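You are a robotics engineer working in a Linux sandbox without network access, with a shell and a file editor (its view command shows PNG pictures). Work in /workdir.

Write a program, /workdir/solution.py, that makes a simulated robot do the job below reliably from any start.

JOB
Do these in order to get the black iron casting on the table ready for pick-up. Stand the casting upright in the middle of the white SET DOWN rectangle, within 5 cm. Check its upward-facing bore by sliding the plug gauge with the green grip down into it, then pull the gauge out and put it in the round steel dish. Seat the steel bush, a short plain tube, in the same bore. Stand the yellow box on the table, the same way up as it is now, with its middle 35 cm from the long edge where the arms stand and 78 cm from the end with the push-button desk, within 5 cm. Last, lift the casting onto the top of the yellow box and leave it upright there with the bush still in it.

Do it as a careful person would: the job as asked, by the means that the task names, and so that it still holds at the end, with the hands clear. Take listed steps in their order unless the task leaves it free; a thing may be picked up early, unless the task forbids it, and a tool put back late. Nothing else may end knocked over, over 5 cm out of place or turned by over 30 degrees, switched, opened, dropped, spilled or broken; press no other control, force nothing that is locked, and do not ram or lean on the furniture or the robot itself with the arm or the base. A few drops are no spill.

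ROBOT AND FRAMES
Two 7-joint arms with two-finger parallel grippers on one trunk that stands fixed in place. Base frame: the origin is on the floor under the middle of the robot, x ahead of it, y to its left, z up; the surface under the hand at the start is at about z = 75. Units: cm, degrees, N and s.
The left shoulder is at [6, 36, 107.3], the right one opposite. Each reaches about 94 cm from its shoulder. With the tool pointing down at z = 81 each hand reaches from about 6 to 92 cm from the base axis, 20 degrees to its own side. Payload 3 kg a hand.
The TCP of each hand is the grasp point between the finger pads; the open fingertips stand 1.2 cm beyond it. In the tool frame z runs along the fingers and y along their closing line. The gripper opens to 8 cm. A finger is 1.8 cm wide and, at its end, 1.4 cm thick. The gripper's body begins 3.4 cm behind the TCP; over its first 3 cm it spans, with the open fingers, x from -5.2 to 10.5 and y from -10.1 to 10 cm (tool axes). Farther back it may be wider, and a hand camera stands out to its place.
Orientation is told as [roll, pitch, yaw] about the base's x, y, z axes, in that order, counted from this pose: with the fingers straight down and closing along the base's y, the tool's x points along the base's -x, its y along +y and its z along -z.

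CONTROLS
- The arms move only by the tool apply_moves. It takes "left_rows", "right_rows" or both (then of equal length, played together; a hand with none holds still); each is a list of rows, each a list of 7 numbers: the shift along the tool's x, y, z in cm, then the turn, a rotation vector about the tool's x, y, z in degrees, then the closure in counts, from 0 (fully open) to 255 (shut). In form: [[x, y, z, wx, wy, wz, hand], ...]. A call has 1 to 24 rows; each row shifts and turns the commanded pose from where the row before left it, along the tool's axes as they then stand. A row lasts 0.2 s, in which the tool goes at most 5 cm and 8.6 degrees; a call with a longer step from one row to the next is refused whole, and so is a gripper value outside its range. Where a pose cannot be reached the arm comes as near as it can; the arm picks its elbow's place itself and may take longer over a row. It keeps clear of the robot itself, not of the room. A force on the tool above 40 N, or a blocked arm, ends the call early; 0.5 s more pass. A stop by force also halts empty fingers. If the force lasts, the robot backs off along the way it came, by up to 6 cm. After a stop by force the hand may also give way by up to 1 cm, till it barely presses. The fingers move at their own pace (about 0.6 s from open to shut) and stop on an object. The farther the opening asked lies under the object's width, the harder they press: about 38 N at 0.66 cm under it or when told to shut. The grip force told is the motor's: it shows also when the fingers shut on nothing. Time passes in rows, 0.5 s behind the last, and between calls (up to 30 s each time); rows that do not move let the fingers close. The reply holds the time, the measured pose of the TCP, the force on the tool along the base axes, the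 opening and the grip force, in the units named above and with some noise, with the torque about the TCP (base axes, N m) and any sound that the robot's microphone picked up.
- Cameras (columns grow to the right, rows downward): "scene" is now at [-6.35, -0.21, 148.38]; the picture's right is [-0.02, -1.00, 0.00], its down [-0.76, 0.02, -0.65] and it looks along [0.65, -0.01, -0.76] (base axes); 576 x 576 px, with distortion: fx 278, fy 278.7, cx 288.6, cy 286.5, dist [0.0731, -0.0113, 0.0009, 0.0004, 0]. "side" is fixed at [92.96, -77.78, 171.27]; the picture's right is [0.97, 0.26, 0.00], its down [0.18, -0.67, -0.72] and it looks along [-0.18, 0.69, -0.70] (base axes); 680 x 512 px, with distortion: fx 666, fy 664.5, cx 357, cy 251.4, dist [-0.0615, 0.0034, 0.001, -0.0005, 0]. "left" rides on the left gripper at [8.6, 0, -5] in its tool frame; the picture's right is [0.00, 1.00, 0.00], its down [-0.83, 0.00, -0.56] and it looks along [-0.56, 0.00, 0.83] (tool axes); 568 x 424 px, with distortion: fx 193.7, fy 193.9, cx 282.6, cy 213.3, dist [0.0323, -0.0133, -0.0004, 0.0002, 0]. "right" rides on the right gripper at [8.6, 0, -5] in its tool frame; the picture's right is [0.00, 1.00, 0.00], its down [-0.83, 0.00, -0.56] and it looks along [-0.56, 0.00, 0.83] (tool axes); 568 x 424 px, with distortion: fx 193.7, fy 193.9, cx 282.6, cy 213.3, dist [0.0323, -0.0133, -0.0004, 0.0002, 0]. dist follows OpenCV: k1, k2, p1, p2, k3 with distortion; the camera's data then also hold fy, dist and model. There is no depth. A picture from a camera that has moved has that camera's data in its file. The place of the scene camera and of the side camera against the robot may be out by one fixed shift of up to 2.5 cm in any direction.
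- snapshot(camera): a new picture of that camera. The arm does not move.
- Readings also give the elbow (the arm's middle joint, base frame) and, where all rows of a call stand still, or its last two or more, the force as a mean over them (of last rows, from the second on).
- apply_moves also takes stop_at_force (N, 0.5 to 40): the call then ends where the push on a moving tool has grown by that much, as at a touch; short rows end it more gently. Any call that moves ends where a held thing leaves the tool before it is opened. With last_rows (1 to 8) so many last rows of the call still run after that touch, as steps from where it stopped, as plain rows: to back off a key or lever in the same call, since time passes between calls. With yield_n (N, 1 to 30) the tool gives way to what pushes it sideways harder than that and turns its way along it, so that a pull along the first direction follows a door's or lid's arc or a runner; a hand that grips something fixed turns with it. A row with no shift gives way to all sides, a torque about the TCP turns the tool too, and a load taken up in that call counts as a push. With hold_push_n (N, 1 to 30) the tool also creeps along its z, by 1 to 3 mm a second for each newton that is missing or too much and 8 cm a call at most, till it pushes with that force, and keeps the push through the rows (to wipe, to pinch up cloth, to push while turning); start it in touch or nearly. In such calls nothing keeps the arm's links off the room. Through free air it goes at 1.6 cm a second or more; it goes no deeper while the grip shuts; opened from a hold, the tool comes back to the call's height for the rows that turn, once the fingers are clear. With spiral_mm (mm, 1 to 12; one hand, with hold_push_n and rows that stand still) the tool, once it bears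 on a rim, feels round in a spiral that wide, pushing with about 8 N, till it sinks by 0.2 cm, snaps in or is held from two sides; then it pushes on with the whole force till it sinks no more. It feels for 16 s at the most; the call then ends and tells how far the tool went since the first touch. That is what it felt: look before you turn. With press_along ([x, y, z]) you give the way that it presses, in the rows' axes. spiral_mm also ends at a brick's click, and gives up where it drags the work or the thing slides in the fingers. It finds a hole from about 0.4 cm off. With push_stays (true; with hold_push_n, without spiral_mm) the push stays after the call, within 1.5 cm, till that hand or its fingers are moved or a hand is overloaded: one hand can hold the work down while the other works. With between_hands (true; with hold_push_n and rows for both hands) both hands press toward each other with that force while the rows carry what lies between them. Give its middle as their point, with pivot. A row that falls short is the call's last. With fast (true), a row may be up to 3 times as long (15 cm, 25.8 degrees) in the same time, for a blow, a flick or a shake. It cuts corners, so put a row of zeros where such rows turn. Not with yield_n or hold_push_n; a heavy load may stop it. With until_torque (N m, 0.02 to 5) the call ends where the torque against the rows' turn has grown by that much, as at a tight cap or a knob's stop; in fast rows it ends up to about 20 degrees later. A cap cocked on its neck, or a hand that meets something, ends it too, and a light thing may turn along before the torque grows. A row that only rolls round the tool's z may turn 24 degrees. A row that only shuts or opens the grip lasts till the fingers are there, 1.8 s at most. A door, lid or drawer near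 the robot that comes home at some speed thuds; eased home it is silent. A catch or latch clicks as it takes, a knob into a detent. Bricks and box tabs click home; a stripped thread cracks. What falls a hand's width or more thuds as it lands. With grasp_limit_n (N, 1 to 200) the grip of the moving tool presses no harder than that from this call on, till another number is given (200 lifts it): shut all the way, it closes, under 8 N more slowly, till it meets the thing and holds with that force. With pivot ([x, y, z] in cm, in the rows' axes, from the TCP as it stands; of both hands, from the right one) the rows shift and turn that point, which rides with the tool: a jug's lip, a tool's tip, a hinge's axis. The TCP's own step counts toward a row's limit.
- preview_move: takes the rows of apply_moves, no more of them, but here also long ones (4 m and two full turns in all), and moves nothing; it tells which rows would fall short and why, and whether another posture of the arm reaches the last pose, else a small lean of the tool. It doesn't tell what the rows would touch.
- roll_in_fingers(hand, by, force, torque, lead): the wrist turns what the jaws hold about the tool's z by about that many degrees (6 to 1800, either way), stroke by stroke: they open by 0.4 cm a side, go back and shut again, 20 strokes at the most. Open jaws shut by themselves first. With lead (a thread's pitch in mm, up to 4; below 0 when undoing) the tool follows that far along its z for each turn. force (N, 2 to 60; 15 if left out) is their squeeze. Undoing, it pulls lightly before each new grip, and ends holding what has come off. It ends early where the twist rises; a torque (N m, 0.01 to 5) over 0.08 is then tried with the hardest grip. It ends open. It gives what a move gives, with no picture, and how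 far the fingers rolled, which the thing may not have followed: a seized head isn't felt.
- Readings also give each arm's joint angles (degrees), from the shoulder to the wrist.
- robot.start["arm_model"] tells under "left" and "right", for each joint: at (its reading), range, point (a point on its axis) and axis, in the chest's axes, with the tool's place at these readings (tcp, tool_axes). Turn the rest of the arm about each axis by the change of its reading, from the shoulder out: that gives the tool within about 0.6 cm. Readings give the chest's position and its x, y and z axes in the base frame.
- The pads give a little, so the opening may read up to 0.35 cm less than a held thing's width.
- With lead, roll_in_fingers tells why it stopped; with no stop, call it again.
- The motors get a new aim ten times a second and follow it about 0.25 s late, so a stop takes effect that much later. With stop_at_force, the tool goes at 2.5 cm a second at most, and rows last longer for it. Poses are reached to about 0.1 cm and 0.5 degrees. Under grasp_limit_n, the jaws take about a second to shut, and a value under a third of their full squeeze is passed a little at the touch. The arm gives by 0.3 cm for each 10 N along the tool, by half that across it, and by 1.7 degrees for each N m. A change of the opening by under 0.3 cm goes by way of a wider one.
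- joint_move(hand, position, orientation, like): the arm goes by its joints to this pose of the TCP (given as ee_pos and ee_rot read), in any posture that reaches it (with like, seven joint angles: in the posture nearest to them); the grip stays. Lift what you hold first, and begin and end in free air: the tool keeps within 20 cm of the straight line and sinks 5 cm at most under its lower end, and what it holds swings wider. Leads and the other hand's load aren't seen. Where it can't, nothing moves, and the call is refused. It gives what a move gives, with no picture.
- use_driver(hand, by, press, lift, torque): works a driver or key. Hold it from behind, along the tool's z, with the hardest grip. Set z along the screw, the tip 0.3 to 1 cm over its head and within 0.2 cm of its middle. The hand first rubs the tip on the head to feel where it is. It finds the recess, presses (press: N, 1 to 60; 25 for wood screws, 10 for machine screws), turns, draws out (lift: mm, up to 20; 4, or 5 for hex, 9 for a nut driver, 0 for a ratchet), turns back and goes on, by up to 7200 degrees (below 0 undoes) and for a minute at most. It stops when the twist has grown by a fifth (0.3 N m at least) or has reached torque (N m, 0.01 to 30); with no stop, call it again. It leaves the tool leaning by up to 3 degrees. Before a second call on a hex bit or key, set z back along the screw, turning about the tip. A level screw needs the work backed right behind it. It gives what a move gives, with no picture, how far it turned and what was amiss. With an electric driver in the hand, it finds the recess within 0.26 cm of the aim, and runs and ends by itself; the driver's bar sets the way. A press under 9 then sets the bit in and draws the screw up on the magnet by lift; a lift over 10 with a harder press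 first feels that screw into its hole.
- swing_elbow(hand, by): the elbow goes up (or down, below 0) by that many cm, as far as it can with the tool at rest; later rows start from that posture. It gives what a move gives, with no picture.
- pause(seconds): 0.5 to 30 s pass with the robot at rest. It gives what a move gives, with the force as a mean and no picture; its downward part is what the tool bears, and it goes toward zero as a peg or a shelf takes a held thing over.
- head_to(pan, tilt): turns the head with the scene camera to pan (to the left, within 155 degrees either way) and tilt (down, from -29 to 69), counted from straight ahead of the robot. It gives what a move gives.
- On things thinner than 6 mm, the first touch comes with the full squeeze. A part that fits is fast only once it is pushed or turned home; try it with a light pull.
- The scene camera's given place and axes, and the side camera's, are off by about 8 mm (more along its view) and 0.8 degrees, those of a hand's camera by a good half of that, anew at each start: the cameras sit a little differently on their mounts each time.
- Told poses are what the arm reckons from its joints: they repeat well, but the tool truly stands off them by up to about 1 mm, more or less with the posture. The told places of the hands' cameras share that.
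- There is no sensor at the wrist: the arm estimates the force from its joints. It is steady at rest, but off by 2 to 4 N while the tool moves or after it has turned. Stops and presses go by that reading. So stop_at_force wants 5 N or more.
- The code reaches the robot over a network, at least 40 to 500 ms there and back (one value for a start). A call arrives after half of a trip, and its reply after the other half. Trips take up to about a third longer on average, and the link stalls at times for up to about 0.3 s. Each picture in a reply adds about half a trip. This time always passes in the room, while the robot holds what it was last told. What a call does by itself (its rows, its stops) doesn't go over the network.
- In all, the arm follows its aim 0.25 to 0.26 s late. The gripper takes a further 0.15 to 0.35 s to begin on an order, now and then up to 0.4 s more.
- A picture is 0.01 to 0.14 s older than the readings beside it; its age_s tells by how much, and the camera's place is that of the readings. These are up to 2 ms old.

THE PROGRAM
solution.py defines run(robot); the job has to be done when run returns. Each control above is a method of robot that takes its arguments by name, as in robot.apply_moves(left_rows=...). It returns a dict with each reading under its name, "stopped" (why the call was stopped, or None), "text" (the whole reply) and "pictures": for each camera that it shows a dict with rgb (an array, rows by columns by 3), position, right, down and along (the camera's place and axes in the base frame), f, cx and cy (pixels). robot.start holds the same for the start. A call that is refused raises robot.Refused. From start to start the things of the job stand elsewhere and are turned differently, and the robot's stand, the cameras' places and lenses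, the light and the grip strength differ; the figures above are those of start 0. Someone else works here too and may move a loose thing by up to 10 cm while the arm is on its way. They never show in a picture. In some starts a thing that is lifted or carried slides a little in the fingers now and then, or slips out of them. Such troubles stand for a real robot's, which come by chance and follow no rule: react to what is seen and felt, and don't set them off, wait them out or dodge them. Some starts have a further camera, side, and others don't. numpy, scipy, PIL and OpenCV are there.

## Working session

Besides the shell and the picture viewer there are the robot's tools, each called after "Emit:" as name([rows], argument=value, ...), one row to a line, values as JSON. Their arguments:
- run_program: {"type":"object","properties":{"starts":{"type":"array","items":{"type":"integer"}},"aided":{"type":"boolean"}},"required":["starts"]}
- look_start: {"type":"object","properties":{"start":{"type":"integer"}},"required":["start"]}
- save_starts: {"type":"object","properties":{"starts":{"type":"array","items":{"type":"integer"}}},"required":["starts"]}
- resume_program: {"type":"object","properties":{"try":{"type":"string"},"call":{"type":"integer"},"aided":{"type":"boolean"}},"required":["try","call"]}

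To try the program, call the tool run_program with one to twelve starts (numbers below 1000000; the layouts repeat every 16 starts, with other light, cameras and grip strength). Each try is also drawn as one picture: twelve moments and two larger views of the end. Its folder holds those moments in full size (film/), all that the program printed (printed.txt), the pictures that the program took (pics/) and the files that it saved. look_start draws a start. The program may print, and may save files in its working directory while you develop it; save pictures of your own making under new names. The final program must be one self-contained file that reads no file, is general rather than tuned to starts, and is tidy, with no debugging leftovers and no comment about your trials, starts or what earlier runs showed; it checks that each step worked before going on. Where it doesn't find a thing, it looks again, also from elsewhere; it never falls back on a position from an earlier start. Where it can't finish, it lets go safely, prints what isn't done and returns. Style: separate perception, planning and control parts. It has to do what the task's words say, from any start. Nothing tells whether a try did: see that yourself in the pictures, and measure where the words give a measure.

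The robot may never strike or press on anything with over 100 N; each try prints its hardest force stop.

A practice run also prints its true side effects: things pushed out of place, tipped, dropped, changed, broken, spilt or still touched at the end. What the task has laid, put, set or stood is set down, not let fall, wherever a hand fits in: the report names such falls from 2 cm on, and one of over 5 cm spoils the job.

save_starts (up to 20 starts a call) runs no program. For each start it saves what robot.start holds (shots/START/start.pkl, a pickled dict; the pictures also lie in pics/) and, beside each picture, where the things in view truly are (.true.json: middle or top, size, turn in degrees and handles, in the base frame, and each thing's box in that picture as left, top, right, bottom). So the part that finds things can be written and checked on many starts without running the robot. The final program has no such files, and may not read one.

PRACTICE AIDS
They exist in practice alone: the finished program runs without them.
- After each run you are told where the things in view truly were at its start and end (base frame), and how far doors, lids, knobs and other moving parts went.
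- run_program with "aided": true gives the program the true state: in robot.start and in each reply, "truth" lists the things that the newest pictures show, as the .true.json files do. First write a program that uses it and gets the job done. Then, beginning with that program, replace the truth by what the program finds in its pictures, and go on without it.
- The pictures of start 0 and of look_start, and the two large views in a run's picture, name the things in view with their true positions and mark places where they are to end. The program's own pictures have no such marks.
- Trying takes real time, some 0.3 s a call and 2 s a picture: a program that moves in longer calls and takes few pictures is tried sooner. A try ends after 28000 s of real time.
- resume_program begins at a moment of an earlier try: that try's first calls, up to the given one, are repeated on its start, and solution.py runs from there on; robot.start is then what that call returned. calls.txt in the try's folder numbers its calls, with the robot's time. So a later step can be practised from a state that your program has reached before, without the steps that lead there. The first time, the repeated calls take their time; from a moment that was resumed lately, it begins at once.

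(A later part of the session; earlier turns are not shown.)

Emit:
run_program(starts=[26,42,29,33,44,18,19,20], aided=true)

```text
start 26: the program ran to its end; ended at 834 s after 482 calls; force stops 0; side effects: none; picture: runs/033_start26/film.png
truly, at the start (base frame, cm): iron casting middle [46.0, -18.0, 79.9], turned 29.0 degrees; fixture table set-down area top [61.0, 22.0, 75.0], turned -180.0 degrees; plug gauge middle [50.7, 7.9, 80.2], turned 46.0 degrees; bore top [43.1, -20.1, 76.2], turned 29.0 degrees; steel parts dish middle [40.1, 26.6, 77.1], turned 42.0 degrees; steel bush middle [61.0, -9.2, 77.6], turned 58.0 degrees; yellow box middle [69.4, -35.1, 85.8], turned 88.0 degrees; fixture table top [83.0, 8.0, 75.0], turned -180.0 degrees
truly, at the end (base frame, cm): iron casting middle [60.4, -13.9, 101.5], turned 119.0 degrees; fixture table set-down area top [61.0, 22.0, 75.0], turned -180.0 degrees; plug gauge middle [40.1, 26.6, 81.6], turned -41.0 degrees; bore top [62.5, -16.8, 97.8], turned 119.0 degrees; steel parts dish middle [40.1, 26.6, 77.1], turned 42.0 degrees; steel bush middle [62.4, -16.8, 100.4], turned 112.0 degrees; yellow box middle [60.4, -14.6, 85.8], turned 89.0 degrees; fixture table top [83.0, 8.0, 75.0], turned -180.0 degrees; outer green start button middle [57.5, 53.7, 81.8], slid to -0.0 (shut 0.0, open 0.4); blue reset button middle [63.5, 53.7, 81.8], slid to -0.0 (shut 0.0, open 0.4)
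truly, parts that move: outer green start button slides from 0 (shut) to 4 (open) mm: -0 at the start, -0 to -0 on the way, -0 at the end; blue reset button slides from 0 (shut) to 4 (open) mm: -0 at the start, -0 to -0 on the way, -0 at the end; red emergency stop slides from 0 (shut) to 8 (open) mm: 0 at the start, 0 to 0 on the way, 0 at the end; marking punch slides from 0 (shut) to 52 (open) mm: 0 at the start, 0 to 0 on the way, 0 at the end; power switch turns from 0 (shut) to 90 (open) degrees: 90 at the start, 90 to 90 on the way, 90 at the end; pressure knob turns from 0 (shut) to 240 (open) degrees: 150 at the start, 150 to 150 on the way, 150 at the end; inner green start button slides from 0 (shut) to 4 (open) mm: -0 at the start, -0 to -0 on the way, -0 at the end; red air valve turns from 0 (shut) to 90 (open) degrees: 90 at the start, 90 to 90 on the way, 90 at the end
  aside box [ 69.5  -35.07  75.    88.91] [array([ 73.5 , -35.07,  75.  ,  88.91])]
  STOP t210 check_bore
Setback: stopped in row 1 (left hand): the held thing left the tool; the commanded pose is now the measured one
  STOP t297 check_bore
Setback: stopped in row 9 (left hand): the held thing left the tool; the commanded pose is now the measured one
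  STOP t472 seat_bush
Setback: stopped in row 20 (left hand): the held thing left the tool; the commanded pose is now the measured one
  MOVED seat_bush bush [60.49  8.6  75.   85.56 90.  ] -> [54.99  8.44 75.   40.83 90.  ] t554
  SLID steel bush [ 0.06 -0.04 -0.  ] 180
The job is done.

start 42: the program ran to its end; ended at 488 s after 279 calls; force stops 0; side effects: none; picture: runs/033_start42/film.png
truly, at the start (base frame, cm): iron casting middle [46.0, -18.0, 79.9], turned 29.0 degrees; fixture table set-down area top [61.0, 22.0, 75.0], turned 180.0 degrees; plug gauge middle [50.7, 7.9, 80.2], turned 46.0 degrees; bore top [43.1, -20.1, 76.2], turned 29.0 degrees; steel parts dish middle [40.1, 26.6, 77.1], turned 42.0 degrees; steel bush middle [61.0, -9.2, 77.6], turned 58.0 degrees; yellow box middle [69.4, -35.1, 85.8], turned 88.0 degrees; fixture table top [83.0, 8.0, 75.0], turned 180.0 degrees
truly, at the end (base frame, cm): iron casting middle [59.9, -14.1, 101.5], turned 117.0 degrees; fixture table set-down area top [61.0, 22.0, 75.0], turned 180.0 degrees; plug gauge middle [40.1, 26.5, 81.6], turned -43.0 degrees; bore top [61.8, -17.1, 97.8], turned 117.0 degrees; steel parts dish middle [40.1, 26.6, 77.1], turned 42.0 degrees; steel bush middle [61.8, -17.1, 100.4], turned 11.0 degrees; yellow box middle [60.1, -15.2, 85.8], turned 87.0 degrees; fixture table top [83.0, 8.0, 75.0], turned 180.0 degrees; outer green start button middle [57.5, 53.7, 81.8], slid to -0.0 (shut 0.0, open 0.4); blue reset button middle [63.5, 53.7, 81.8], slid to -0.0 (shut 0.0, open 0.4)
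truly, parts that move: outer green start button slides from 0 (shut) to 4 (open) mm: -0 at the start, -0 to -0 on the way, -0 at the end; blue reset button slides from 0 (shut) to 4 (open) mm: -0 at the start, -0 to -0 on the way, -0 at the end; marking punch slides from 0 (shut) to 52 (open) mm: 0 at the start, 0 to 0 on the way, 0 at the end; red emergency stop slides from 0 (shut) to 8 (open) mm: 0 at the start, 0 to 0 on the way, 0 at the end; power switch turns from 0 (shut) to 90 (open) degrees: 90 at the start, 90 to 90 on the way, 90 at the end; pressure knob turns from 0 (shut) to 240 (open) degrees: 150 at the start, 150 to 150 on the way, 150 at the end; inner green start button slides from 0 (shut) to 4 (open) mm: -0 at the start, -0 to -0 on the way, -0 at the end
  aside box [ 69.19 -35.11  75.    88.17] [array([ 75.19, -35.11,  75.  ,  88.17])]
The job is done.

start 29: the program ran to its end; ended at 422 s after 252 calls; force stops 0; side effects: none; picture: runs/033_start29/film.png
truly, at the start (base frame, cm): iron casting middle [34.4, -5.4, 79.9], turned -75.0 degrees; fixture table set-down area top [61.0, 27.0, 75.0], turned 180.0 degrees; plug gauge middle [46.1, 13.7, 80.2], turned 92.0 degrees; bore top [33.1, -2.1, 76.2], turned -75.0 degrees; steel parts dish middle [36.5, 30.7, 77.1], turned 38.0 degrees; steel bush middle [53.8, -0.8, 77.6], turned 43.0 degrees; yellow box middle [74.2, -24.7, 85.8], turned -92.0 degrees; fixture table top [83.0, 13.0, 75.0], turned 180.0 degrees
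truly, at the end (base frame, cm): iron casting middle [60.0, -10.4, 101.5], turned -63.0 degrees; fixture table set-down area top [61.0, 27.0, 75.0], turned 180.0 degrees; plug gauge middle [36.5, 30.8, 81.6], turned 132.0 degrees; bore top [58.0, -7.5, 97.8], turned -63.0 degrees; steel parts dish middle [36.5, 30.7, 77.1], turned 38.0 degrees; steel bush middle [58.0, -7.4, 100.4], turned 175.0 degrees; yellow box middle [60.0, -9.6, 85.8], turned -92.0 degrees; fixture table top [83.0, 13.0, 75.0], turned 180.0 degrees
truly, parts that move: outer green start button slides from 0 (shut) to 4 (open) mm: -0 at the start, -0 to -0 on the way, -0 at the end; blue reset button slides from 0 (shut) to 4 (open) mm: -0 at the start, -0 to -0 on the way, -0 at the end; red emergency stop slides from 0 (shut) to 8 (open) mm: 0 at the start, 0 to 0 on the way, 0 at the end; power switch turns from 0 (shut) to 90 (open) degrees: 90 at the start, 90 to 90 on the way, 90 at the end; pressure knob turns from 0 (shut) to 240 (open) degrees: 150 at the start, 150 to 150 on the way, 150 at the end; inner green start button slides from 0 (shut) to 4 (open) mm: -0 at the start, -0 to -0 on the way, -0 at the end
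The job is done.

start 33: the program ran to its end; ended at 468 s after 279 calls; force stops 0; side effects: none; picture: runs/033_start33/film.png
truly, at the start (base frame, cm): iron casting middle [53.2, -23.8, 79.9], turned -111.0 degrees; fixture table set-down area top [66.0, 12.0, 75.0], turned -180.0 degrees; plug gauge middle [45.0, 11.5, 80.2], turned 77.0 degrees; bore top [54.1, -20.4, 76.2], turned -111.0 degrees; steel parts dish middle [41.0, 28.8, 77.1], turned -31.0 degrees; steel bush middle [75.6, -13.7, 77.6], turned 36.0 degrees; yellow box middle [78.0, -32.6, 85.8], turned 0.0 degrees; fixture table top [88.0, -2.0, 75.0], turned -180.0 degrees
truly, at the end (base frame, cm): iron casting middle [65.6, -24.4, 101.5], turned -61.0 degrees; fixture table set-down area top [66.0, 12.0, 75.0], turned -180.0 degrees; plug gauge middle [40.9, 28.8, 81.6], turned 137.0 degrees; bore top [63.6, -21.6, 97.8], turned -61.0 degrees; steel parts dish middle [41.0, 28.8, 77.1], turned -31.0 degrees; steel bush middle [63.5, -21.6, 100.4], turned 49.0 degrees; yellow box middle [64.9, -24.6, 85.8], turned 0.0 degrees; fixture table top [88.0, -2.0, 75.0], turned -180.0 degrees; outer green start button middle [62.5, 43.7, 81.8], slid to -0.0 (shut 0.0, open 0.4); blue reset button middle [68.5, 43.7, 81.8], slid to -0.0 (shut 0.0, open 0.4)
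truly, parts that move: outer green start button slides from 0 (shut) to 4 (open) mm: -0 at the start, -0 to -0 on the way, -0 at the end; blue reset button slides from 0 (shut) to 4 (open) mm: -0 at the start, -0 to -0 on the way, -0 at the end; red emergency stop slides from 0 (shut) to 8 (open) mm: 0 at the start, 0 to 0 on the way, 0 at the end; marking punch slides from 0 (shut) to 52 (open) mm: 0 at the start, 0 to 0 on the way, 0 at the end; power switch turns from 0 (shut) to 90 (open) degrees: 90 at the start, 90 to 90 on the way, 90 at the end; pressure knob turns from 0 (shut) to 240 (open) degrees: 150 at the start, 150 to 150 on the way, 150 at the end; inner green start button slides from 0 (shut) to 4 (open) mm: -0 at the start, -0 to -0 on the way, -0 at the end
  aside box [ 77.86 -32.63  75.    -0.33] [array([ 77.86, -38.63,  75.  ,  -0.33])]
The job is done.

start 44: the program ran to its end; ended at 504 s after 267 calls; force stops 0; side effects: none; picture: runs/033_start44/film.png
truly, at the start (base frame, cm): iron casting middle [43.7, -19.3, 79.9], turned 73.0 degrees; fixture table set-down area top [71.0, 27.0, 75.0], turned 180.0 degrees; plug gauge middle [55.9, 11.2, 80.2], turned -93.0 degrees; bore top [43.0, -22.8, 76.2], turned 73.0 degrees; steel parts dish middle [44.9, 28.4, 77.1], turned -143.0 degrees; steel bush middle [70.9, 8.6, 77.6], turned 75.0 degrees; yellow box middle [83.0, -29.4, 85.8], turned 0.0 degrees; fixture table top [93.0, 13.0, 75.0], turned 180.0 degrees
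truly, at the end (base frame, cm): iron casting middle [70.7, -9.7, 101.5], turned 120.0 degrees; fixture table set-down area top [71.0, 27.0, 75.0], turned 180.0 degrees; plug gauge middle [45.1, 28.6, 81.6], turned -169.0 degrees; bore top [72.8, -12.5, 97.8], turned 120.0 degrees; steel parts dish middle [44.9, 28.4, 77.1], turned -143.0 degrees; steel bush middle [73.0, -12.5, 100.4], turned -3.0 degrees; yellow box middle [69.9, -9.6, 85.8], turned -1.0 degrees; fixture table top [93.0, 13.0, 75.0], turned 180.0 degrees
truly, parts that move: outer green start button slides from 0 (shut) to 4 (open) mm: -0 at the start, -0 to -0 on the way, -0 at the end; blue reset button slides from 0 (shut) to 4 (open) mm: -0 at the start, -0 to -0 on the way, -0 at the end; red emergency stop slides from 0 (shut) to 8 (open) mm: 0 at the start, 0 to 0 on the way, 0 at the end; power switch turns from 0 (shut) to 90 (open) degrees: 90 at the start, 90 to 90 on the way, 90 at the end; pressure knob turns from 0 (shut) to 240 (open) degrees: 150 at the start, 150 to 150 on the way, 150 at the end; red air valve turns from 0 (shut) to 90 (open) degrees: 90 at the start, 90 to 90 on the way, 90 at the end; inner green start button slides from 0 (shut) to 4 (open) mm: -0 at the start, -0 to -0 on the way, -0 at the end
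The job is done.

start 18: the program ran to its end; ended at 470 s after 246 calls; force stops 0; side effects: none; picture: runs/033_start18/film.png
truly, at the start (base frame, cm): iron casting middle [51.6, -10.9, 79.9], turned 166.0 degrees; fixture table set-down area top [66.0, 12.0, 75.0], turned -180.0 degrees; plug gauge middle [49.6, 17.7, 80.2], turned -98.0 degrees; bore top [55.1, -11.4, 76.2], turned 166.0 degrees; steel parts dish middle [45.5, 31.0, 77.1], turned -124.0 degrees; steel bush middle [68.2, -1.4, 77.6], turned -152.0 degrees; yellow box middle [83.0, -36.9, 85.8], turned 2.0 degrees; fixture table top [88.0, -2.0, 75.0], turned -180.0 degrees
truly, at the end (base frame, cm): iron casting middle [65.9, -25.1, 101.5], turned 121.0 degrees; fixture table set-down area top [66.0, 12.0, 75.0], turned -180.0 degrees; plug gauge middle [45.6, 30.9, 81.6], turned -172.0 degrees; bore top [68.0, -27.9, 97.8], turned 121.0 degrees; steel parts dish middle [45.5, 31.0, 77.1], turned -124.0 degrees; steel bush middle [68.1, -27.9, 100.4], turned -179.0 degrees; yellow box middle [65.0, -24.9, 85.8], turned 1.0 degrees; fixture table top [88.0, -2.0, 75.0], turned -180.0 degrees; outer green start button middle [62.5, 43.7, 81.8], slid to -0.0 (shut 0.0, open 0.4); blue reset button middle [68.5, 43.7, 81.8], slid to -0.0 (shut 0.0, open 0.4)
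truly, parts that move: outer green start button slides from 0 (shut) to 4 (open) mm: -0 at the start, -0 to -0 on the way, -0 at the end; blue reset button slides from 0 (shut) to 4 (open) mm: -0 at the start, -0 to -0 on the way, -0 at the end; red emergency stop slides from 0 (shut) to 8 (open) mm: 0 at the start, 0 to 0 on the way, 0 at the end; power switch turns from 0 (shut) to 90 (open) degrees: 90 at the start, 90 to 90 on the way, 90 at the end
The job is done.

start 19: the program ran to its end; ended at 456 s after 281 calls; force stops 0; side effects: none; picture: runs/033_start19/film.png
truly, at the start (base frame, cm): iron casting middle [50.4, -27.7, 79.9], turned 81.0 degrees; fixture table set-down area top [61.0, 17.0, 75.0], turned 180.0 degrees; plug gauge middle [46.6, 7.5, 80.2], turned 87.0 degrees; bore top [50.2, -31.2, 76.2], turned 81.0 degrees; steel parts dish middle [32.7, 10.7, 77.1], turned -153.0 degrees; steel bush middle [58.8, 2.7, 77.6], turned 114.0 degrees; yellow box middle [73.0, -28.4, 85.8], turned 0.0 degrees; fixture table top [83.0, 3.0, 75.0], turned 180.0 degrees
truly, at the end (base frame, cm): iron casting middle [61.3, -19.8, 101.5], turned 90.0 degrees; fixture table set-down area top [61.0, 17.0, 75.0], turned 180.0 degrees; plug gauge middle [32.8, 10.8, 81.6], turned -3.0 degrees; bore top [61.7, -23.3, 97.8], turned 90.0 degrees; steel parts dish middle [32.7, 10.7, 77.1], turned -153.0 degrees; steel bush middle [61.8, -23.4, 100.4], turned 99.0 degrees; yellow box middle [60.4, -19.8, 85.8], turned -1.0 degrees; fixture table top [83.0, 3.0, 75.0], turned 180.0 degrees; outer green start button middle [57.5, 48.7, 81.8], slid to -0.0 (shut 0.0, open 0.4); blue reset button middle [63.5, 48.7, 81.8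], slid to -0.0 (shut 0.0, open 0.4); red emergency stop middle [70.5, 48.7, 83.6], slid to 0.0 (shut 0.0, open 0.8)
truly, parts that move: outer green start button slides from 0 (shut) to 4 (open) mm: -0 at the start, -0 to -0 on the way, -0 at the end; blue reset button slides from 0 (shut) to 4 (open) mm: -0 at the start, -0 to -0 on the way, -0 at the end; red emergency stop slides from 0 (shut) to 8 (open) mm: 0 at the start, 0 to 0 on the way, 0 at the end; power switch turns from 0 (shut) to 90 (open) degrees: 90 at the start, 90 to 90 on the way, 90 at the end; pressure knob turns from 0 (shut) to 240 (open) degrees: 150 at the start, 150 to 150 on the way, 150 at the end
  aside box [ 72.99 -28.31  75.    -0.07] [array([ 75.49, -34.31,  75.  ,  -0.07])]
The job is done.

start 20: the program ran to its end; ended at 803 s after 465 calls; force stops 0; side effects: none; picture: runs/033_start20/film.png
truly, at the start (base frame, cm): iron casting middle [36.1, -23.7, 79.9], turned 27.0 degrees; fixture table set-down area top [61.0, 17.0, 75.0], turned -180.0 degrees; plug gauge middle [44.5, 17.2, 80.2], turned -152.0 degrees; bore top [33.2, -25.6, 76.2], turned 27.0 degrees; steel parts dish middle [37.5, 30.6, 77.1], turned -178.0 degrees; steel bush middle [71.7, -6.2, 77.6], turned 110.0 degrees; yellow box middle [71.9, -29.0, 85.8], turned -1.0 degrees; fixture table top [83.0, 3.0, 75.0], turned -180.0 degrees
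truly, at the end (base frame, cm): iron casting middle [61.3, -19.4, 101.5], turned -90.0 degrees; fixture table set-down area top [61.0, 17.0, 75.0], turned -180.0 degrees; plug gauge middle [37.2, 30.8, 81.6], turned -108.0 degrees; bore top [60.9, -15.9, 97.8], turned -90.0 degrees; steel parts dish middle [37.5, 30.6, 77.1], turned -178.0 degrees; steel bush middle [61.0, -15.9, 100.4], turned 45.0 degrees; yellow box middle [60.3, -19.7, 85.8], turned -1.0 degrees; fixture table top [83.0, 3.0, 75.0], turned -180.0 degrees; outer green start button middle [57.5, 48.7, 81.8], slid to -0.0 (shut 0.0, open 0.4); blue reset button middle [63.5, 48.7, 81.8], slid to -0.0 (shut 0.0, open 0.4); red emergency stop middle [70.5, 48.7, 83.6], slid to 0.0 (shut 0.0, open 0.8)
truly, parts that move: outer green start button slides from 0 (shut) to 4 (open) mm: -0 at the start, -0 to -0 on the way, -0 at the end; blue reset button slides from 0 (shut) to 4 (open) mm: -0 at the start, -0 to -0 on the way, -0 at the end; red emergency stop slides from 0 (shut) to 8 (open) mm: 0 at the start, 0 to 0 on the way, 0 at the end; power switch turns from 0 (shut) to 90 (open) degrees: 90 at the start, 90 to 90 on the way, 90 at the end; inner green start button slides from 0 (shut) to 4 (open) mm: -0 at the start, -0 to -0 on the way, -0 at the end; pressure knob turns from 0 (shut) to 240 (open) degrees: 150 at the start, 150 to 150 on the way, 150 at the end
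  STOP t230 seat_bush
Setback: stopped in row 12 (left hand): the held thing left the tool; the commanded pose is now the measured one
Setback: the bush lies where no hand can pick it up
Setback: the bush lies where no hand can pick it up
  SLID steel bush [-0.07 -0.12 -0.09] 180
  STOP t608 casting_to_box
Setback: stopped in row 7 (right hand): the held thing left the tool; the commanded pose is now the measured one
The job is done.
```

```bash
cd /workdir; ls; wc -l src/*; cat build.sh; cat runs/033_start20/log.txt | cut -c1-220 | head -150
```

```text
__pycache__
build.sh
dev
pics
runs
shots
solution.py
src
src_old1
start0
v
   158 src/0_shapes.py
   361 src/1_perception.py
    45 src/1_truth.py
   608 src/2_planning.py
   172 src/3_control.py
   579 src/4_job.py
    89 src/9_debug.py
  2012 total
#!/bin/bash
cd /workdir/src
P=1_perception.py; [ "$1" = truth ] && P=1_truth.py
if [ "$1" = final ]; then cat 0_shapes.py $P 2_planning.py 3_control.py 4_job.py > ../solution.py
else cat 0_shapes.py $P 2_planning.py 3_control.py 4_job.py 9_debug.py > ../solution.py; fi
python -m py_compile ../solution.py
STEP survey
confirmed ['right'] -> (0.1, [array([ 42., -44., 113.,  40.,   0.]), array([ 42., -44., 113.,  40.,   0.])]) (0.0s)
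   t3 travel ('r', [42.0, -43.89, 112.97], [40.0, 0.0], 'F', [0, -1, -1], 'w', 8.0, 0, 'q', [0, -35, -10, 143, -6, 72, -47]) 
   t4 swing right [ 42. -44. 113.  40.   0.] [  0 -35 -10 143  -6  72 -47] -> [  2 -35 -12 142  -7  72 -46] 0.9s
confirmed ['left'] -> (0.2, [array([ 44.,  28., 113., -45.,   0.]), array([ 44.,  28., 113., -45.,   0.])]) (0.0s)
   t6 travel ('l', [44.06, 27.98, 112.98], [-45.0, 0.0], 'F', [1, -1, 2], 'w', 8.0, 0, 'q', [14, -30, -2, 140, -1, 70, -33]) 
   t7 swing left [ 44.  28. 113. -45.   0.] [ 14 -30  -2 140  -1  70 -33] -> [ 11 -30   1 140   0  70 -34] 1.0s
confirmed ['left'] -> (0.5, [array([ 47.01,  21.89, 107.  ,  70.  ,   0.  ]), array([ 47.01,  21.89, 107.  ,  70.  ,   0.  ])]) (0.0s)
   t11 travel ('l', [47.01, 21.93, 106.94], [70.0, 0.0], 'F', [-3, 0, -3], 'w', 8.0, 0, 'q', [-7, -21, 24, 139, 10, 61, 81]) 
confirmed ['left'] -> (0.3, [array([ 47.01,  18.89, 107.  ,   0.  , -10.  ]), array([ 47.01,  18.89, 107.  ,   0.  , -10.  ])]) (0.0s)
   t14 travel ('l', [46.96, 18.91, 106.96], [0.0, -10.0], 'F', [-2, -1, -1], 'w', 8.0, 0, 'q', [3, -13, 17, 131, 8, 71, 17]) 
confirmed ['left'] -> (0.5, [array([ 53.01,  16.89, 107.  , -90.  ,   0.  ]), array([ 53.01,  16.89, 107.  , -90.  ,   0.  ])]) (0.0s)
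   t18 travel ('l', [52.99, 16.91, 106.9], [-90.0, 0.0], 'F', [1, -2, 4], 'w', 8.0, 0, 'q', [10, -7, 12, 126, 2, 60, -69]) 
confirmed ['left'] -> (0.3, [array([  56.01,   13.89,  107.  , -165.  ,    0.  ]), array([  56.01,   13.89,  107.  , -165.  ,    0.  ])]) (0.0s)
   t21 travel ('l', [56.02, 13.83, 106.89], [-165.0, 0.0], 'F', [3, 0, 5], 'w', 8.0, 0, 'q', [13, 0, 11, 119, 0, 61, -141]) 
confirmed ['left'] -> (0.3, [array([ 44.,  28., 113., -45.,   0.]), array([ 44.,  28., 113., -45.,   0.])]) (0.0s)
   t26 travel ('l', [43.99, 28.0, 112.85], [-45.0, 0.0], 'F', [1, 0, 2], 'w', 8.0, 0, 'q', [-4, -31, 14, 140, 8, 71, -40]) 
   t27 swing left [ 44.  28. 113. -45.   0.] [ -4 -31  14 140   8  71 -40] -> [ 10 -30   2 140   1  71 -34] 1.3s
confirmed ['right'] -> (0.7, [array([ 47.01,   0.89, 107.  , -45.  ,   0.  ]), array([ 47.01,   0.89, 107.  , -45.  ,   0.  ])]) (0.0s)
   t30 travel ('r', [47.03, 0.94, 106.96], [-45.0, 0.0], 'F', [-1, 1, 0], 'w', 8.0, 0, 'q', [5, 1, 37, 118, -1, 62, 88]) 
confirmed ['right'] -> (0.3, [array([ 45.01,  -3.11, 107.  ,  10.  ,  -5.  ]), array([ 45.01,  -3.11, 107.  ,  10.  ,  -5.  ])]) (0.0s)
   t33 travel ('r', [44.96, -3.17, 107.01], [10.0, -5.0], 'F', [0, -1, -1], 'w', 8.0, 0, 'q', [5, -5, 33, 122, 5, 66, 26]) 
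confirmed ['right'] -> (0.4, [array([ 51.01,  -1.11, 107.  ,  90.  ,   0.  ]), array([ 51.01,  -1.11, 107.  ,  90.  ,   0.  ])]) (0.0s)
   t36 travel ('r', [51.05, -1.11, 107.02], [90.0, 0.0], 'F', [1, -3, -2], 'w', 8.0, 0, 'q', [6, 5, 33, 114, -3, 62, -50]) 
confirmed ['right'] -> (0.4, [array([ 53.01,   3.89, 107.  , 165.  ,   0.  ]), array([ 53.01,   3.89, 107.  , 165.  ,   0.  ])]) (0.0s)
   t40 travel ('r', [53.01, 3.89, 107.01], [165.0, 0.0], 'F', [1, -4, -1], 'w', 8.0, 0, 'q', [6, 15, 38, 103, -10, 66, -118]) 
likeliest ['box', 'box'] -> (0.33, array([ 72.4 , -28.73,  75.  , 180.86])) (1.7s)
confirmed ['right'] -> (1.1, [array([ 72.4 , -31.73, 118.83,  90.  ,  -4.  ]), array([ 72.4 , -31.73, 118.83,  90.  ,  -4.  ])]) (0.0s)
   t45 travel ('r', [72.42, -31.7, 118.89], [90.0, -4.0], 'F', [1, -2, -1], 'w', 8.0, 0, 'q', [-8, 22, 18, 72, -10, 88, -82]) 
confirmed ['right'] -> (0.9, [array([ 69.39, -28.73, 118.83,   0.  ,  -4.  ]), array([ 69.39, -28.73, 118.83,   0.  ,  -4.  ])]) (0.0s)
   t49 travel ('r', [69.41, -28.75, 118.85], [0.0, -4.0], 'F', [-1, -1, -1], 'w', 8.0, 0, 'q', [0, 18, 8, 77, -2, 89, 8]) 
likeliest ['box', 'box'] -> (0.71, array([ 71.83, -28.78,  75.  ,   0.04])) (2.5s)
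likeliest ['casting', 'casting'] -> (1.34, array([ 33.44, -25.61,  75.  ,  26.95])) (2.2s)
likeliest ['dish', 'dish'] -> (1.47, array([37.29, 30.53, 75.  , -0.8 ])) (0.6s)
likeliest ['gauge', 'gauge'] -> (1.24, array([44.37, 17.17, 75.  ,  0.  ])) (2.9s)
likeliest ['bush', 'bush'] -> (1.16, array([71.71, -5.98, 75.  ,  0.  ])) (2.0s)
survey [] -> None (13.7s)
STEP casting_to_area
confirmed ['right'] -> (0.2, [array([ 42., -44., 113.,  40.,   0.]), array([ 42., -44., 113.,  40.,   0.])]) (0.0s)
   t62 travel ('r', [41.99, -43.94, 112.96], [40.0, 0.0], 'F', [1, -2, -1], 'w', 8.0, 0, 'q', [-9, -34, -3, 143, -2, 71, -51]) 
   t63 swing right [ 42. -44. 113.  40.   0.] [ -9 -34  -3 143  -2  71 -51] -> [  0 -35 -11 143  -6  72 -46] 1.1s
casting_carries [] -> (24, Carry(cost=np.float64(7.029362967782855), grips={'left': array([-0.3,  4.5,  8.4,  0. , 20. ]), 'right': array([  5. ,  -3.5,   4.2, 180. ,  28. ])}, postures={'left': array([104.49,  20.72, -3
   t69 swing left [ 29.3  -22.66 105.    26.95  20.  ] [ 10 -30   2 140   1  71 -34] -> [104  20 -35  99  -9  67 102] 5.7s
   t73 swing right [ 42.   -25.19 105.   206.95  28.  ] [  0 -35 -11 143  -6  72 -46] -> [  32  -11  -12  132   -6   87 -185] 4.1s
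   t75 set_opening ('l', [29.32, -22.67, 105.03], [27.0, 20.0], 'F', [-1, -2, -1], 'w', 3.79, 0, 'q', [104, 20, -35, 99, -9, 67, 102]) ('r', [41.98, -25.19, 105.0], [207.0, 28.0], 'F', [1, -5, -1], 'w', 3.75, 0, 'q', [32
   t77 travel ('l', [31.1, -21.75, 92.42], [27.0, 20.0], 'F', [-3, -1, 0], 'w', 3.79, 0, 'q', [101, 30, -33, 107, -6, 51, 102]) ('r', [39.42, -26.47, 88.2], [207.0, 28.0], 'F', [1, -3, 0], 'w', 3.75, 0, 'q', [31, 2, -13,
likeliest ['casting', 'casting'] -> (0.65, array([ 33.2 , -25.45,  75.  ,  27.26])) (0.1s)
likeliest ['casting', 'casting'] -> (0.74, array([ 33.25, -25.6 ,  75.  ,  27.25])) (0.1s)
   t78 travel ('l', [30.85, -21.52, 92.4], [27.0, 20.0], 'F', [-1, -1, -1], 'w', 3.79, 0, 'q', [101, 29, -33, 108, -6, 50, 102]) ('r', [39.28, -26.36, 88.2], [207.0, 28.0], 'F', [2, -4, -1], 'w', 3.75, 0, 'q', [31, 1, -1
   t81 feel ('l', [30.92, -21.6, 88.4], [27.0, 20.0], 'F', [-2, -2, 1], 'w', 3.79, 0, 'q', [100, 33, -32, 108, -4, 46, 102]) ('r', [39.32, -26.44, 84.21], [207.0, 28.0], 'F', [0, 1, 0], 'w', 3.75, 0, 'q', [30, 8, -12, 14
likeliest ['casting', 'casting'] -> (0.61, array([ 33.18, -25.37,  75.  ,  26.81])) (0.1s)
likeliest ['casting', 'casting'] -> (0.43, array([ 33.34, -25.44,  75.  ,  27.54])) (0.1s)
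   t83 travel ('l', [30.89, -21.5, 88.43], [27.0, 20.0], 'F', [-1, -1, 0], 'w', 3.79, 0, 'q', [100, 33, -32, 108, -5, 46, 102]) ('r', [39.43, -26.24, 84.24], [208.0, 28.0], 'F', [0, 1, 0], 'w', 3.75, 0, 'q', [30, 8, -12,
   t86 feel ('l', [30.88, -21.5, 83.36], [27.0, 20.0], 'F', [2, 0, 3], 'w', 3.79, 0, 'q', [98, 38, -29, 108, -3, 41, 102]) ('r', [39.4, -26.22, 79.24], [208.0, 28.0], 'F', [0, -2, 0], 'w', 3.75, 0, 'q', [29, 16, -11, 146
   t90 set_opening ('l', [30.9, -21.53, 83.37], [27.0, 20.0], 'F', [2, -4, 1], 'w', 1.6, 7, 'q', [98, 38, -29, 108, -3, 41, 103]) ('r', [39.48, -26.32, 79.22], [208.0, 28.0], 'F', [4, -4, 0], 'w', 1.91, 6, 'q', [29, 16, 
   t91 travel ('l', [30.9, -21.53, 83.37], [27.0, 20.0], 'F', [2, -2, 1], 'w', 1.6, 7, 'q', [98, 38, -29, 108, -3, 41, 103]) ('r', [39.48, -26.32, 79.22], [208.0, 28.0], 'F', [0, -1, 0], 'w', 1.91, 5, 'q', [29, 16, -11, 
   t94 set_opening ('l', [30.89, -21.53, 83.37], [27.0, 20.0], 'F', [2, 1, 1], 'w', 1.6, 42, 'q', [98, 38, -29, 108, -3, 42, 103]) ('r', [39.48, -26.32, 79.22], [208.0, 28.0], 'F', [0, -2, 0], 'w', 1.9, 42, 'q', [29, 16,
   t96 move_casting ('l', [30.85, -21.49, 86.3], [27.0, 20.0], 'F', [0, -1, -13], 'w', 1.6, 42, 'q', [99, 35, -30, 108, -4, 44, 103]) ('r', [39.42, -26.33, 82.2], [208.0, 28.0], 'F', [3, 1, -20], 'w', 1.9, 43, 'q', [29, 
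   t96 move_casting ('l', [30.88, -21.55, 86.78], [27.0, 20.0], 'F', [-1, -3, -13], 'w', 1.6, 42, 'q', [99, 34, -30, 108, -4, 44, 103]) ('r', [39.47, -26.37, 82.69], [208.0, 28.0], 'F', [2, 2, -20], 'w', 1.9, 42, 'q', [2
   t104 move_casting ('l', [62.49, 22.5, 86.64], [-60.0, 20.0], 'F', [2, -6, -13], 'w', 1.6, 42, 'q', [-28, 26, 39, 130, 1, 18, -55]) ('r', [58.11, 13.75, 82.5], [120.0, 28.0], 'F', [2, 3, -16], 'w', 1.9, 42, 'q', [41, 4
   t105 move_casting ('l', [62.5, 22.48, 85.97], [-60.0, 20.0], 'F', [2, -4, -12], 'w', 1.6, 42, 'q', [-27, 27, 38, 130, 1, 17, -55]) ('r', [58.11, 13.74, 81.83], [120.0, 28.0], 'F', [2, 4, -15], 'w', 1.9, 42, 'q', [41, 
   t108 feel ('l', [62.54, 22.52, 83.44], [-60.0, 20.0], 'F', [-1, -7, -11], 'w', 1.6, 42, 'q', [-25, 30, 35, 129, -1, 13, -55]) ('r', [58.19, 13.76, 79.34], [120.0, 28.0], 'F', [2, 3, -14], 'w', 1.9, 42, 'q', [42, 51, -
   t109 travel ('l', [62.57, 22.53, 83.44], [-60.0, 20.0], 'F', [-4, -5, -5], 'w', 1.6, 42, 'q', [-25, 30, 35, 129, -1, 13, -55]) ('r', [58.21, 13.78, 79.3], [120.0, 28.0], 'F', [-1, 3, -10], 'w', 1.9, 42, 'q', [42, 51, 
   t110 travel ('l', [62.58, 22.52, 83.44], [-60.0, 20.0], 'F', [-6, -5, 1], 'w', 1.6, 41, 'q', [-25, 30, 35, 129, -1, 13, -54]) ('r', [58.22, 13.78, 79.3], [120.0, 28.0], 'F', [1, 5, -6], 'w', 1.9, 42, 'q', [42, 51, -3,
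   t113 set_opening ('l', [62.51, 22.54, 83.44], [-60.0, 20.0], 'F', [1, -1, 0], 'w', 3.3, 0, 'q', [-25, 30, 35, 129, -1, 13, -54]) ('r', [58.16, 13.79, 79.31], [120.0, 28.0], 'F', [0, 0, -1], 'w', 3.3, 0, 'q', [41, 51, 
   t116 travel ('l', [61.26, 24.82, 99.48], [-60.0, 20.0], 'F', [1, 0, 0], 'w', 3.3, 0, 'q', [-43, 6, 52, 130, 20, 35, -67]) ('r', [60.1, 10.5, 94.9], [120.0, 28.0], 'F', [-1, 1, 0], 'w', 3.3, 0, 'q', [40, 36, -6, 87, 37
confirmed ['right'] -> (0.3, [array([ 42., -44., 113.,  40.,   0.]), array([ 42., -44., 113.,  40.,   0.])]) (0.0s)
   t120 travel ('r', [41.96, -43.92, 113.0], [40.0, 0.0], 'F', [-2, 3, 0], 'w', 3.3, 0, 'q', [10, -37, -19, 143, -12, 73, -42]) 
   t121 swing right [ 42. -44. 113.  40.   0.] [ 10 -37 -19 143 -12  73 -42] -> [  2 -35 -12 143  -7  72 -46] 1.1s
confirmed ['left'] -> (0.5, [array([ 52.59,  26.45, 107.  , -60.37,   0.  ]), array([ 52.59,  26.45, 107.  , -60.37,   0.  ])]) (0.0s)
   t123 travel ('l', [52.66, 26.44, 107.1], [-60.0, 0.0], 'F', [-1, -1, 1], 'w', 3.3, 0, 'q', [-44, -20, 52, 132, 18, 62, -62]) 
   t125 swing left [ 44.  28. 113. -45.   0.] [-44 -20  52 132  18  62 -62] -> [ 11 -31   1 140   1  70 -34] 2.4s
confirmed ['left'] -> (1.0, [array([ 58.46,  20.65, 107.  , -60.  ,  -4.  ]), array([ 58.46,  20.65,  96.66, -60.  ,  -4.  ])]) (0.0s)
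   t128 travel ('l', [58.47, 20.61, 96.64], [-60.0, -4.0], 'F', [-2, -1, 1], 'w', 3.3, 0, 'q', [13, 9, 4, 123, -4, 51, -40]) 
confirmed ['left'] -> (0.7, [array([58.18, 19.61, 96.66, 30.  , -4.  ]), array([58.18, 19.61, 96.66, 30.  , -4.  ])]) (0.0s)
   t131 travel ('l', [58.15, 19.57, 96.68], [30.0, -4.0], 'F', [-4, -2, -3], 'w', 3.3, 0, 'q', [18, 8, -1, 124, 4, 51, 44]) 
likeliest ['casting', 'casting'] -> (1.18, array([ 58.59,  20.28,  75.  , -60.14])) (0.1s)
casting_to_area [] -> None (3.0s)
STEP check_bore
confirmed ['left'] -> (0.2, [array([ 44.,  28., 113., -45.,   0.]), array([ 44.,  28., 113., -45.,   0.])]) (0.0s)
   t135 travel ('l', [44.0, 27.98, 112.96], [-45.0, 0.0], 'F', [-2, -1, -1], 'w', 3.3, 0, 'q', [23, -31, -10, 140, -5, 71, -28]) 
   t137 swing left [ 44.  28. 113. -45.   0.] [ 23 -31 -10 140  -5  71 -28] -> [ 11 -30   1 140   0  70 -34] 1.2s
errands ['gauge'] -> [(6.9, 'left', -12), (6.9, 'left', 0), (7.6, 'left', 12), (7.6, 'left', -24), (8.5, 'left', 24), (9.0, 'left', -36), (9.8, 'left', 36), (19.0, 'right', 36), (23.9, 'right', 24), (25.7, 'right', -36),
   t144 set_opening ('l', [43.99, 28.0, 112.98], [-45.0, 0.0], 'F', [-1, 0, -1], 'w', 5.6, 0, 'q', [11, -30, 1, 140, 0, 70, -34]) 
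   t146 travel ('l', [44.33, 17.16, 93.55], [-60.0, -12.0], 'F', [-1, -2, 0], 'w', 5.6, 0, 'q', [17, -3, 12, 142, -7, 51, -27]) 
likeliest ['gauge', 'gauge'] -> (0.29, array([44.51, 17.22, 75.  ,  0.  ])) (0.1s)
   t148 travel ('l', [44.43, 17.22, 88.32], [-60.0, -12.0], 'F', [0, -1, 3], 'w', 5.6, 0, 'q', [16, 4, 11, 144, -11, 43, -24]) 
likeliest ['gauge', 'gauge'] -> (0.45, array([44.68, 17.05, 75.  ,  0.  ])) (0.1s)
   t149 travel ('l', [44.64, 17.09, 88.29], [-60.0, -12.0], 'F', [-1, -2, -1], 'w', 5.6, 0, 'q', [16, 4, 11, 143, -11, 43, -24]) 
   t150 travel ('l', [44.76, 17.0, 88.29], [-60.0, -12.0], 'F', [0, -2, 0], 'w', 5.6, 0, 'q', [16, 4, 11, 143, -11, 43, -24]) 
   t152 feel ('l', [44.74, 16.95, 84.57], [-60.0, -12.0], 'F', [-1, 1, 0], 'w', 5.6, 0, 'q', [16, 10, 11, 143, -14, 38, -21]) 
   t155 set_opening ('l', [44.74, 16.95, 84.57], [-60.0, -12.0], 'F', [-2, 0, 0], 'w', 3.12, 42, 'q', [16, 10, 11, 143, -14, 38, -21]) 
   t156 travel ('l', [44.69, 16.99, 87.56], [-60.0, -12.0], 'F', [0, 0, -1], 'w', 3.12, 42, 'q', [16, 6, 12, 143, -11, 42, -23]) 
confirmed ['left'] -> (1.6, [array([ 58.59,  20.28,  92.16,   0.  , -12.  ]), array([ 58.59,  20.28,  92.16,   0.  , -12.  ]), array([ 58.59,  20.28,  85.76,   0.  , -12.  ]), array([ 58.59,  20.28,  90.76,   0.  , -12. 
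   t160 travel ('l', [58.6, 20.26, 92.17], [0.0, -12.0], 'F', [-4, -1, -4], 'w', 3.12, 42, 'q', [12, 17, 4, 117, 2, 58, 14]) 
likeliest ['casting', 'casting'] -> (0.64, array([ 58.53,  20.36,  75.  , -59.58])) (0.1s)
held plug gauge [-0.4   0.04 -0.01] 0
   t161 travel ('l', [58.55, 20.35, 92.2], [0.0, -12.0], 'F', [-4, 0, -5], 'w', 3.12, 42, 'q', [12, 17, 4, 117, 2, 58, 14]) 
   t162 travel ('l', [58.53, 20.37, 90.78], [0.0, -12.0], 'F', [-4, 0, -3], 'w', 3.12, 42, 'q', [12, 18, 4, 118, 2, 56, 14]) 
   t165 feel ('l', [58.52, 20.38, 89.57], [0.0, -12.0], 'F', [0, 1, -4], 'w', 3.12, 42, 'q', [12, 20, 4, 118, 2, 55, 14]) stopped in row 10 (left hand): the force on the tool changed by as much as was asked; the commande
   t174 search_hole ('l', [58.95, 20.15, 85.79], [-0.0, -12.0], 'F', [-1, 0, -4], 'w', 3.12, 42, 'q', [12, 24, 4, 118, 2, 50, 14]) stopped in row 12 (left hand): it sank and bears again, or is held from two sides; the co
   t176 travel ('l', [58.99, 20.15, 90.78], [-0.0, -12.0], 'F', [0, 0, -5], 'w', 3.12, 42, 'q', [12, 19, 4, 117, 2, 56, 14]) 
check_bore [] -> None (6.3s)
STEP gauge_to_dish
confirmed ['left'] -> (3.2, [array([ 37.29,  30.53,  97.06, -15.  , -12.  ]), array([ 37.29,  30.53,  90.76, -15.  , -12.  ]), array([ 37.29,  30.53,  85.96, -15.  , -12.  ]), array([ 37.29,  30.53,  90.96, -15.  , -12. 
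   t180 travel ('l', [37.27, 30.55, 90.76], [-15.0, -12.0], 'F', [0, 0, -3], 'w', 3.12, 42, 'q', [9, -16, 2, 162, 0, 46, -4]) 
likeliest ['dish', 'dish'] -> (0.71, array([37.52, 30.7 , 75.  , -0.74])) (0.1s)
held plug gauge [-0.27  0.05  0.  ] 0
   t182 travel ('l', [37.52, 30.71, 90.82], [-15.0, -12.0], 'F', [1, 0, -4], 'w', 3.12, 42, 'q', [8, -16, 2, 162, -1, 46, -4]) 
   t186 feel ('l', [37.49, 30.71, 85.98], [-15.0, -12.0], 'F', [-1, 3, -1], 'w', 3.12, 42, 'q', [8, -7, 2, 163, -1, 36, -4]) stopped in row 19 (left hand): the force on the tool changed by as much as was asked; the comma
   t188 set_opening ('l', [37.49, 30.7, 85.98], [-15.0, -12.0], 'F', [-1, 2, 2], 'w', 4.12, 0, 'q', [8, -7, 2, 163, -1, 36, -4]) 
   t190 travel ('l', [37.51, 30.74, 96.96], [-15.0, -12.0], 'F', [-2, 4, -1], 'w', 4.12, 0, 'q', [8, -25, 2, 159, 0, 58, -5]) 
confirmed ['left'] -> (1.7, [array([  41.65,   33.08,  107.  , -150.  ,   10.  ]), array([  41.65,   33.08,  100.39, -150.  ,   10.  ])]) (0.0s)
   t196 travel ('l', [41.66, 33.08, 100.41], [-150.0, 10.0], 'F', [3, 1, 4], 'w', 4.12, 0, 'q', [40, -29, -37, 152, -12, 61, -136]) 
confirmed ['left'] -> (2.0, [array([  41.65,   28.31,  100.39, -210.  ,   10.  ]), array([  41.65,   28.31,  100.39, -210.  ,   10.  ])]) (0.0s)
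   t199 travel ('l', [41.68, 28.26, 100.39], [-210.0, 10.0], 'F', [3, 2, 3], 'w', 4.12, 0, 'q', [55, -28, -40, 149, -22, 65, -180]) 
likeliest ['gauge', 'gauge'] -> (0.66, array([37.03, 30.69, 76.4 , -0.8 ])) (0.2s)
gauge_to_dish [] -> None (0.8s)
STEP seat_bush
confirmed ['left'] -> (0.3, [array([ 44.,  28., 113., -45.,   0.]), array([ 44.,  28., 113., -45.,   0.])]) (0.0s)
   t206 travel ('l', [44.0, 27.97, 112.91], [-45.0, 0.0], 'F', [1, 0, 2], 'w', 4.12, 0, 'q', [19, -31, -6, 140, -3, 71, -30]) 
   t207 swing left [ 44.  28. 113. -45.   0.] [ 19 -31  -6 140  -3  71 -30] -> [ 11 -30   0 140   0  71 -33] 1.1s
errands ['bush'] -> [(4.7, 'left', 12), (5.5, 'left', 0), (6.1, 'left', 24), (6.5, 'right', 12), (7.0, 'left', -12), (7.8, 'left', -24), (8.0, 'right', -12), (8.1, 'right', 24), (8.8, 'right', -24), (9.2, 'right', 0)] (3
   t213 set_opening ('l', [44.03, 28.0, 113.04], [-45.0, 0.0], 'F', [0, 0, 3], 'w', 5.22, 0, 'q', [12, -30, 0, 140, 0, 71, -33]) 
   t216 travel ('l', [71.75, -6.06, 88.1], [-60.0, 12.0], 'F', [2, 1, 1], 'w', 5.22, 0, 'q', [24, 50, 10, 75, -2, 45, -28]) 
likeliest ['bush', 'bush'] -> (0.86, array([71.78, -6.23, 75.  ,  0.  ])) (0.0s)
   t218 travel ('l', [71.81, -6.29, 83.23], [-60.0, 12.0], 'F', [0, 0, 3], 'w', 5.22, 0, 'q', [25, 55, 10, 74, -3, 42, -28]) 
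likeliest ['bush', 'bush'] -> (0.9, array([71.83, -6.26, 75.  ,  0.  ])) (0.1s)
   t219 travel ('l', [71.79, -6.24, 83.16], [-60.0, 12.0], 'F', [1, 1, 0], 'w', 5.22, 0, 'q', [25, 55, 10, 74, -3, 42, -28]) 
   t220 travel ('l', [71.89, -6.24, 83.16], [-60.0, 12.0], 'F', [0, 1, 0], 'w', 5.22, 0, 'q', [25, 55, 10, 74, -3, 42, -28]) 
   t223 feel ('l', [71.88, -6.35, 78.97], [-60.0, 12.0], 'F', [2, 0, 4], 'w', 5.22, 0, 'q', [25, 60, 9, 71, -3, 39, -28]) 
   t225 set_opening ('l', [71.89, -6.34, 78.97], [-60.0, 12.0], 'F', [2, 1, 3], 'w', 2.74, 42, 'q', [25, 60, 9, 71, -3, 39, -28]) 
   t226 travel ('l', [71.87, -6.34, 82.01], [-60.0, 12.0], 'F', [1, 1, -1], 'w', 2.74, 42, 'q', [25, 56, 10, 73, -3, 41, -28]) 
confirmed ['left'] -> (2.4, [array([58.53, 20.36, 86.56, 60.  , 12.  ]), array([58.53, 20.36, 86.56, 60.  , 12.  ]), array([58.53, 20.36, 81.56, 60.  , 12.  ]), array([58.53, 20.36, 86.56, 60.  , 12.  ])]) (0.0s)
   t230 travel ('l', [68.44, 0.62, 86.66], [-29.0, 12.0], 'F', [0, -2, 0], 'w', 0.0, 32, 'q', [29, 39, 0, 97, -1, 32, 1]) stopped in row 12 (left hand): the held thing left the tool; the commanded pose is now the measure
PRINT   STOP t230 seat_bush
PRINT Setback: stopped in row 12 (left hand): the held thing left the tool; the commanded pose is now the measured one
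   t232 set_opening ('l', [68.55, 0.61, 86.62], [-29.0, 12.0], 'F', [0, -1, 0], 'w', 3.7, 0, 'q', [29, 39, 0, 97, -1, 32, 1]) 
   t234 travel ('l', [68.51, 0.66, 97.59], [-29.0, 12.0], 'F', [-2, 0, -1], 'w', 3.7, 0, 'q', [29, 29, 1, 96, -1, 43, 1]) 
STEP survey
confirmed ['left'] -> (0.2, [array([ 44.,  28., 113., -45.,   0.]), array([ 44.,  28., 113., -45.,   0.])]) (0.0s)
   t237 travel ('l', [43.98, 27.93, 113.0], [-45.0, 0.0], 'F', [1, -2, 0], 'w', 3.7, 0, 'q', [20, -31, -7, 140, -4, 71, -29]) 
   t238 swing left [ 44.  28. 113. -45.   0.] [ 20 -31  -7 140  -4  71 -29] -> [ 11 -30   1 140   0  71 -33] 1.2s
confirmed ['left'] -> (0.6, [array([ 46.9 ,  20.14, 107.  ,  70.  ,   0.  ]), array([ 46.9 ,  20.14, 107.  ,  70.  ,   0.  ])]) (0.0s)
   t243 travel ('l', [46.9, 20.11, 106.9], [70.0, 0.0], 'F', [-5, 1, -4], 'w', 3.7, 0, 'q', [-6, -21, 26, 139, 10, 60, 83]) 
confirmed ['left'] -> (0.3, [array([ 46.9 ,  17.14, 107.  ,   0.  , -10.  ]), array([ 46.9 ,  17.14, 107.  ,   0.  , -10.  ])]) (0.0s)
   t246 travel ('l', [46.96, 17.13, 106.97], [0.0, -10.0], 'F', [-2, 0, -2], 'w', 3.7, 0, 'q', [4, -12, 18, 129, 8, 71, 18]) 
confirmed ['left'] -> (0.5, [array([ 52.9 ,  15.14, 107.  , -90.  ,   0.  ]), array([ 52.9 ,  15.14, 107.  , -90.  ,   0.  ])]) (0.0s)
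   t250 travel ('l', [52.93, 15.11, 106.91], [-90.0, 0.0], 'F', [0, 0, 0], 'w', 3.7, 0, 'q', [10, -6, 14, 125, 2, 60, -67]) 
confirmed ['left'] -> (0.3, [array([  55.9 ,   12.14,  107.  , -165.  ,    0.  ]), array([  55.9 ,   12.14,  107.  , -165.  ,    0.  ])]) (0.0s)
```

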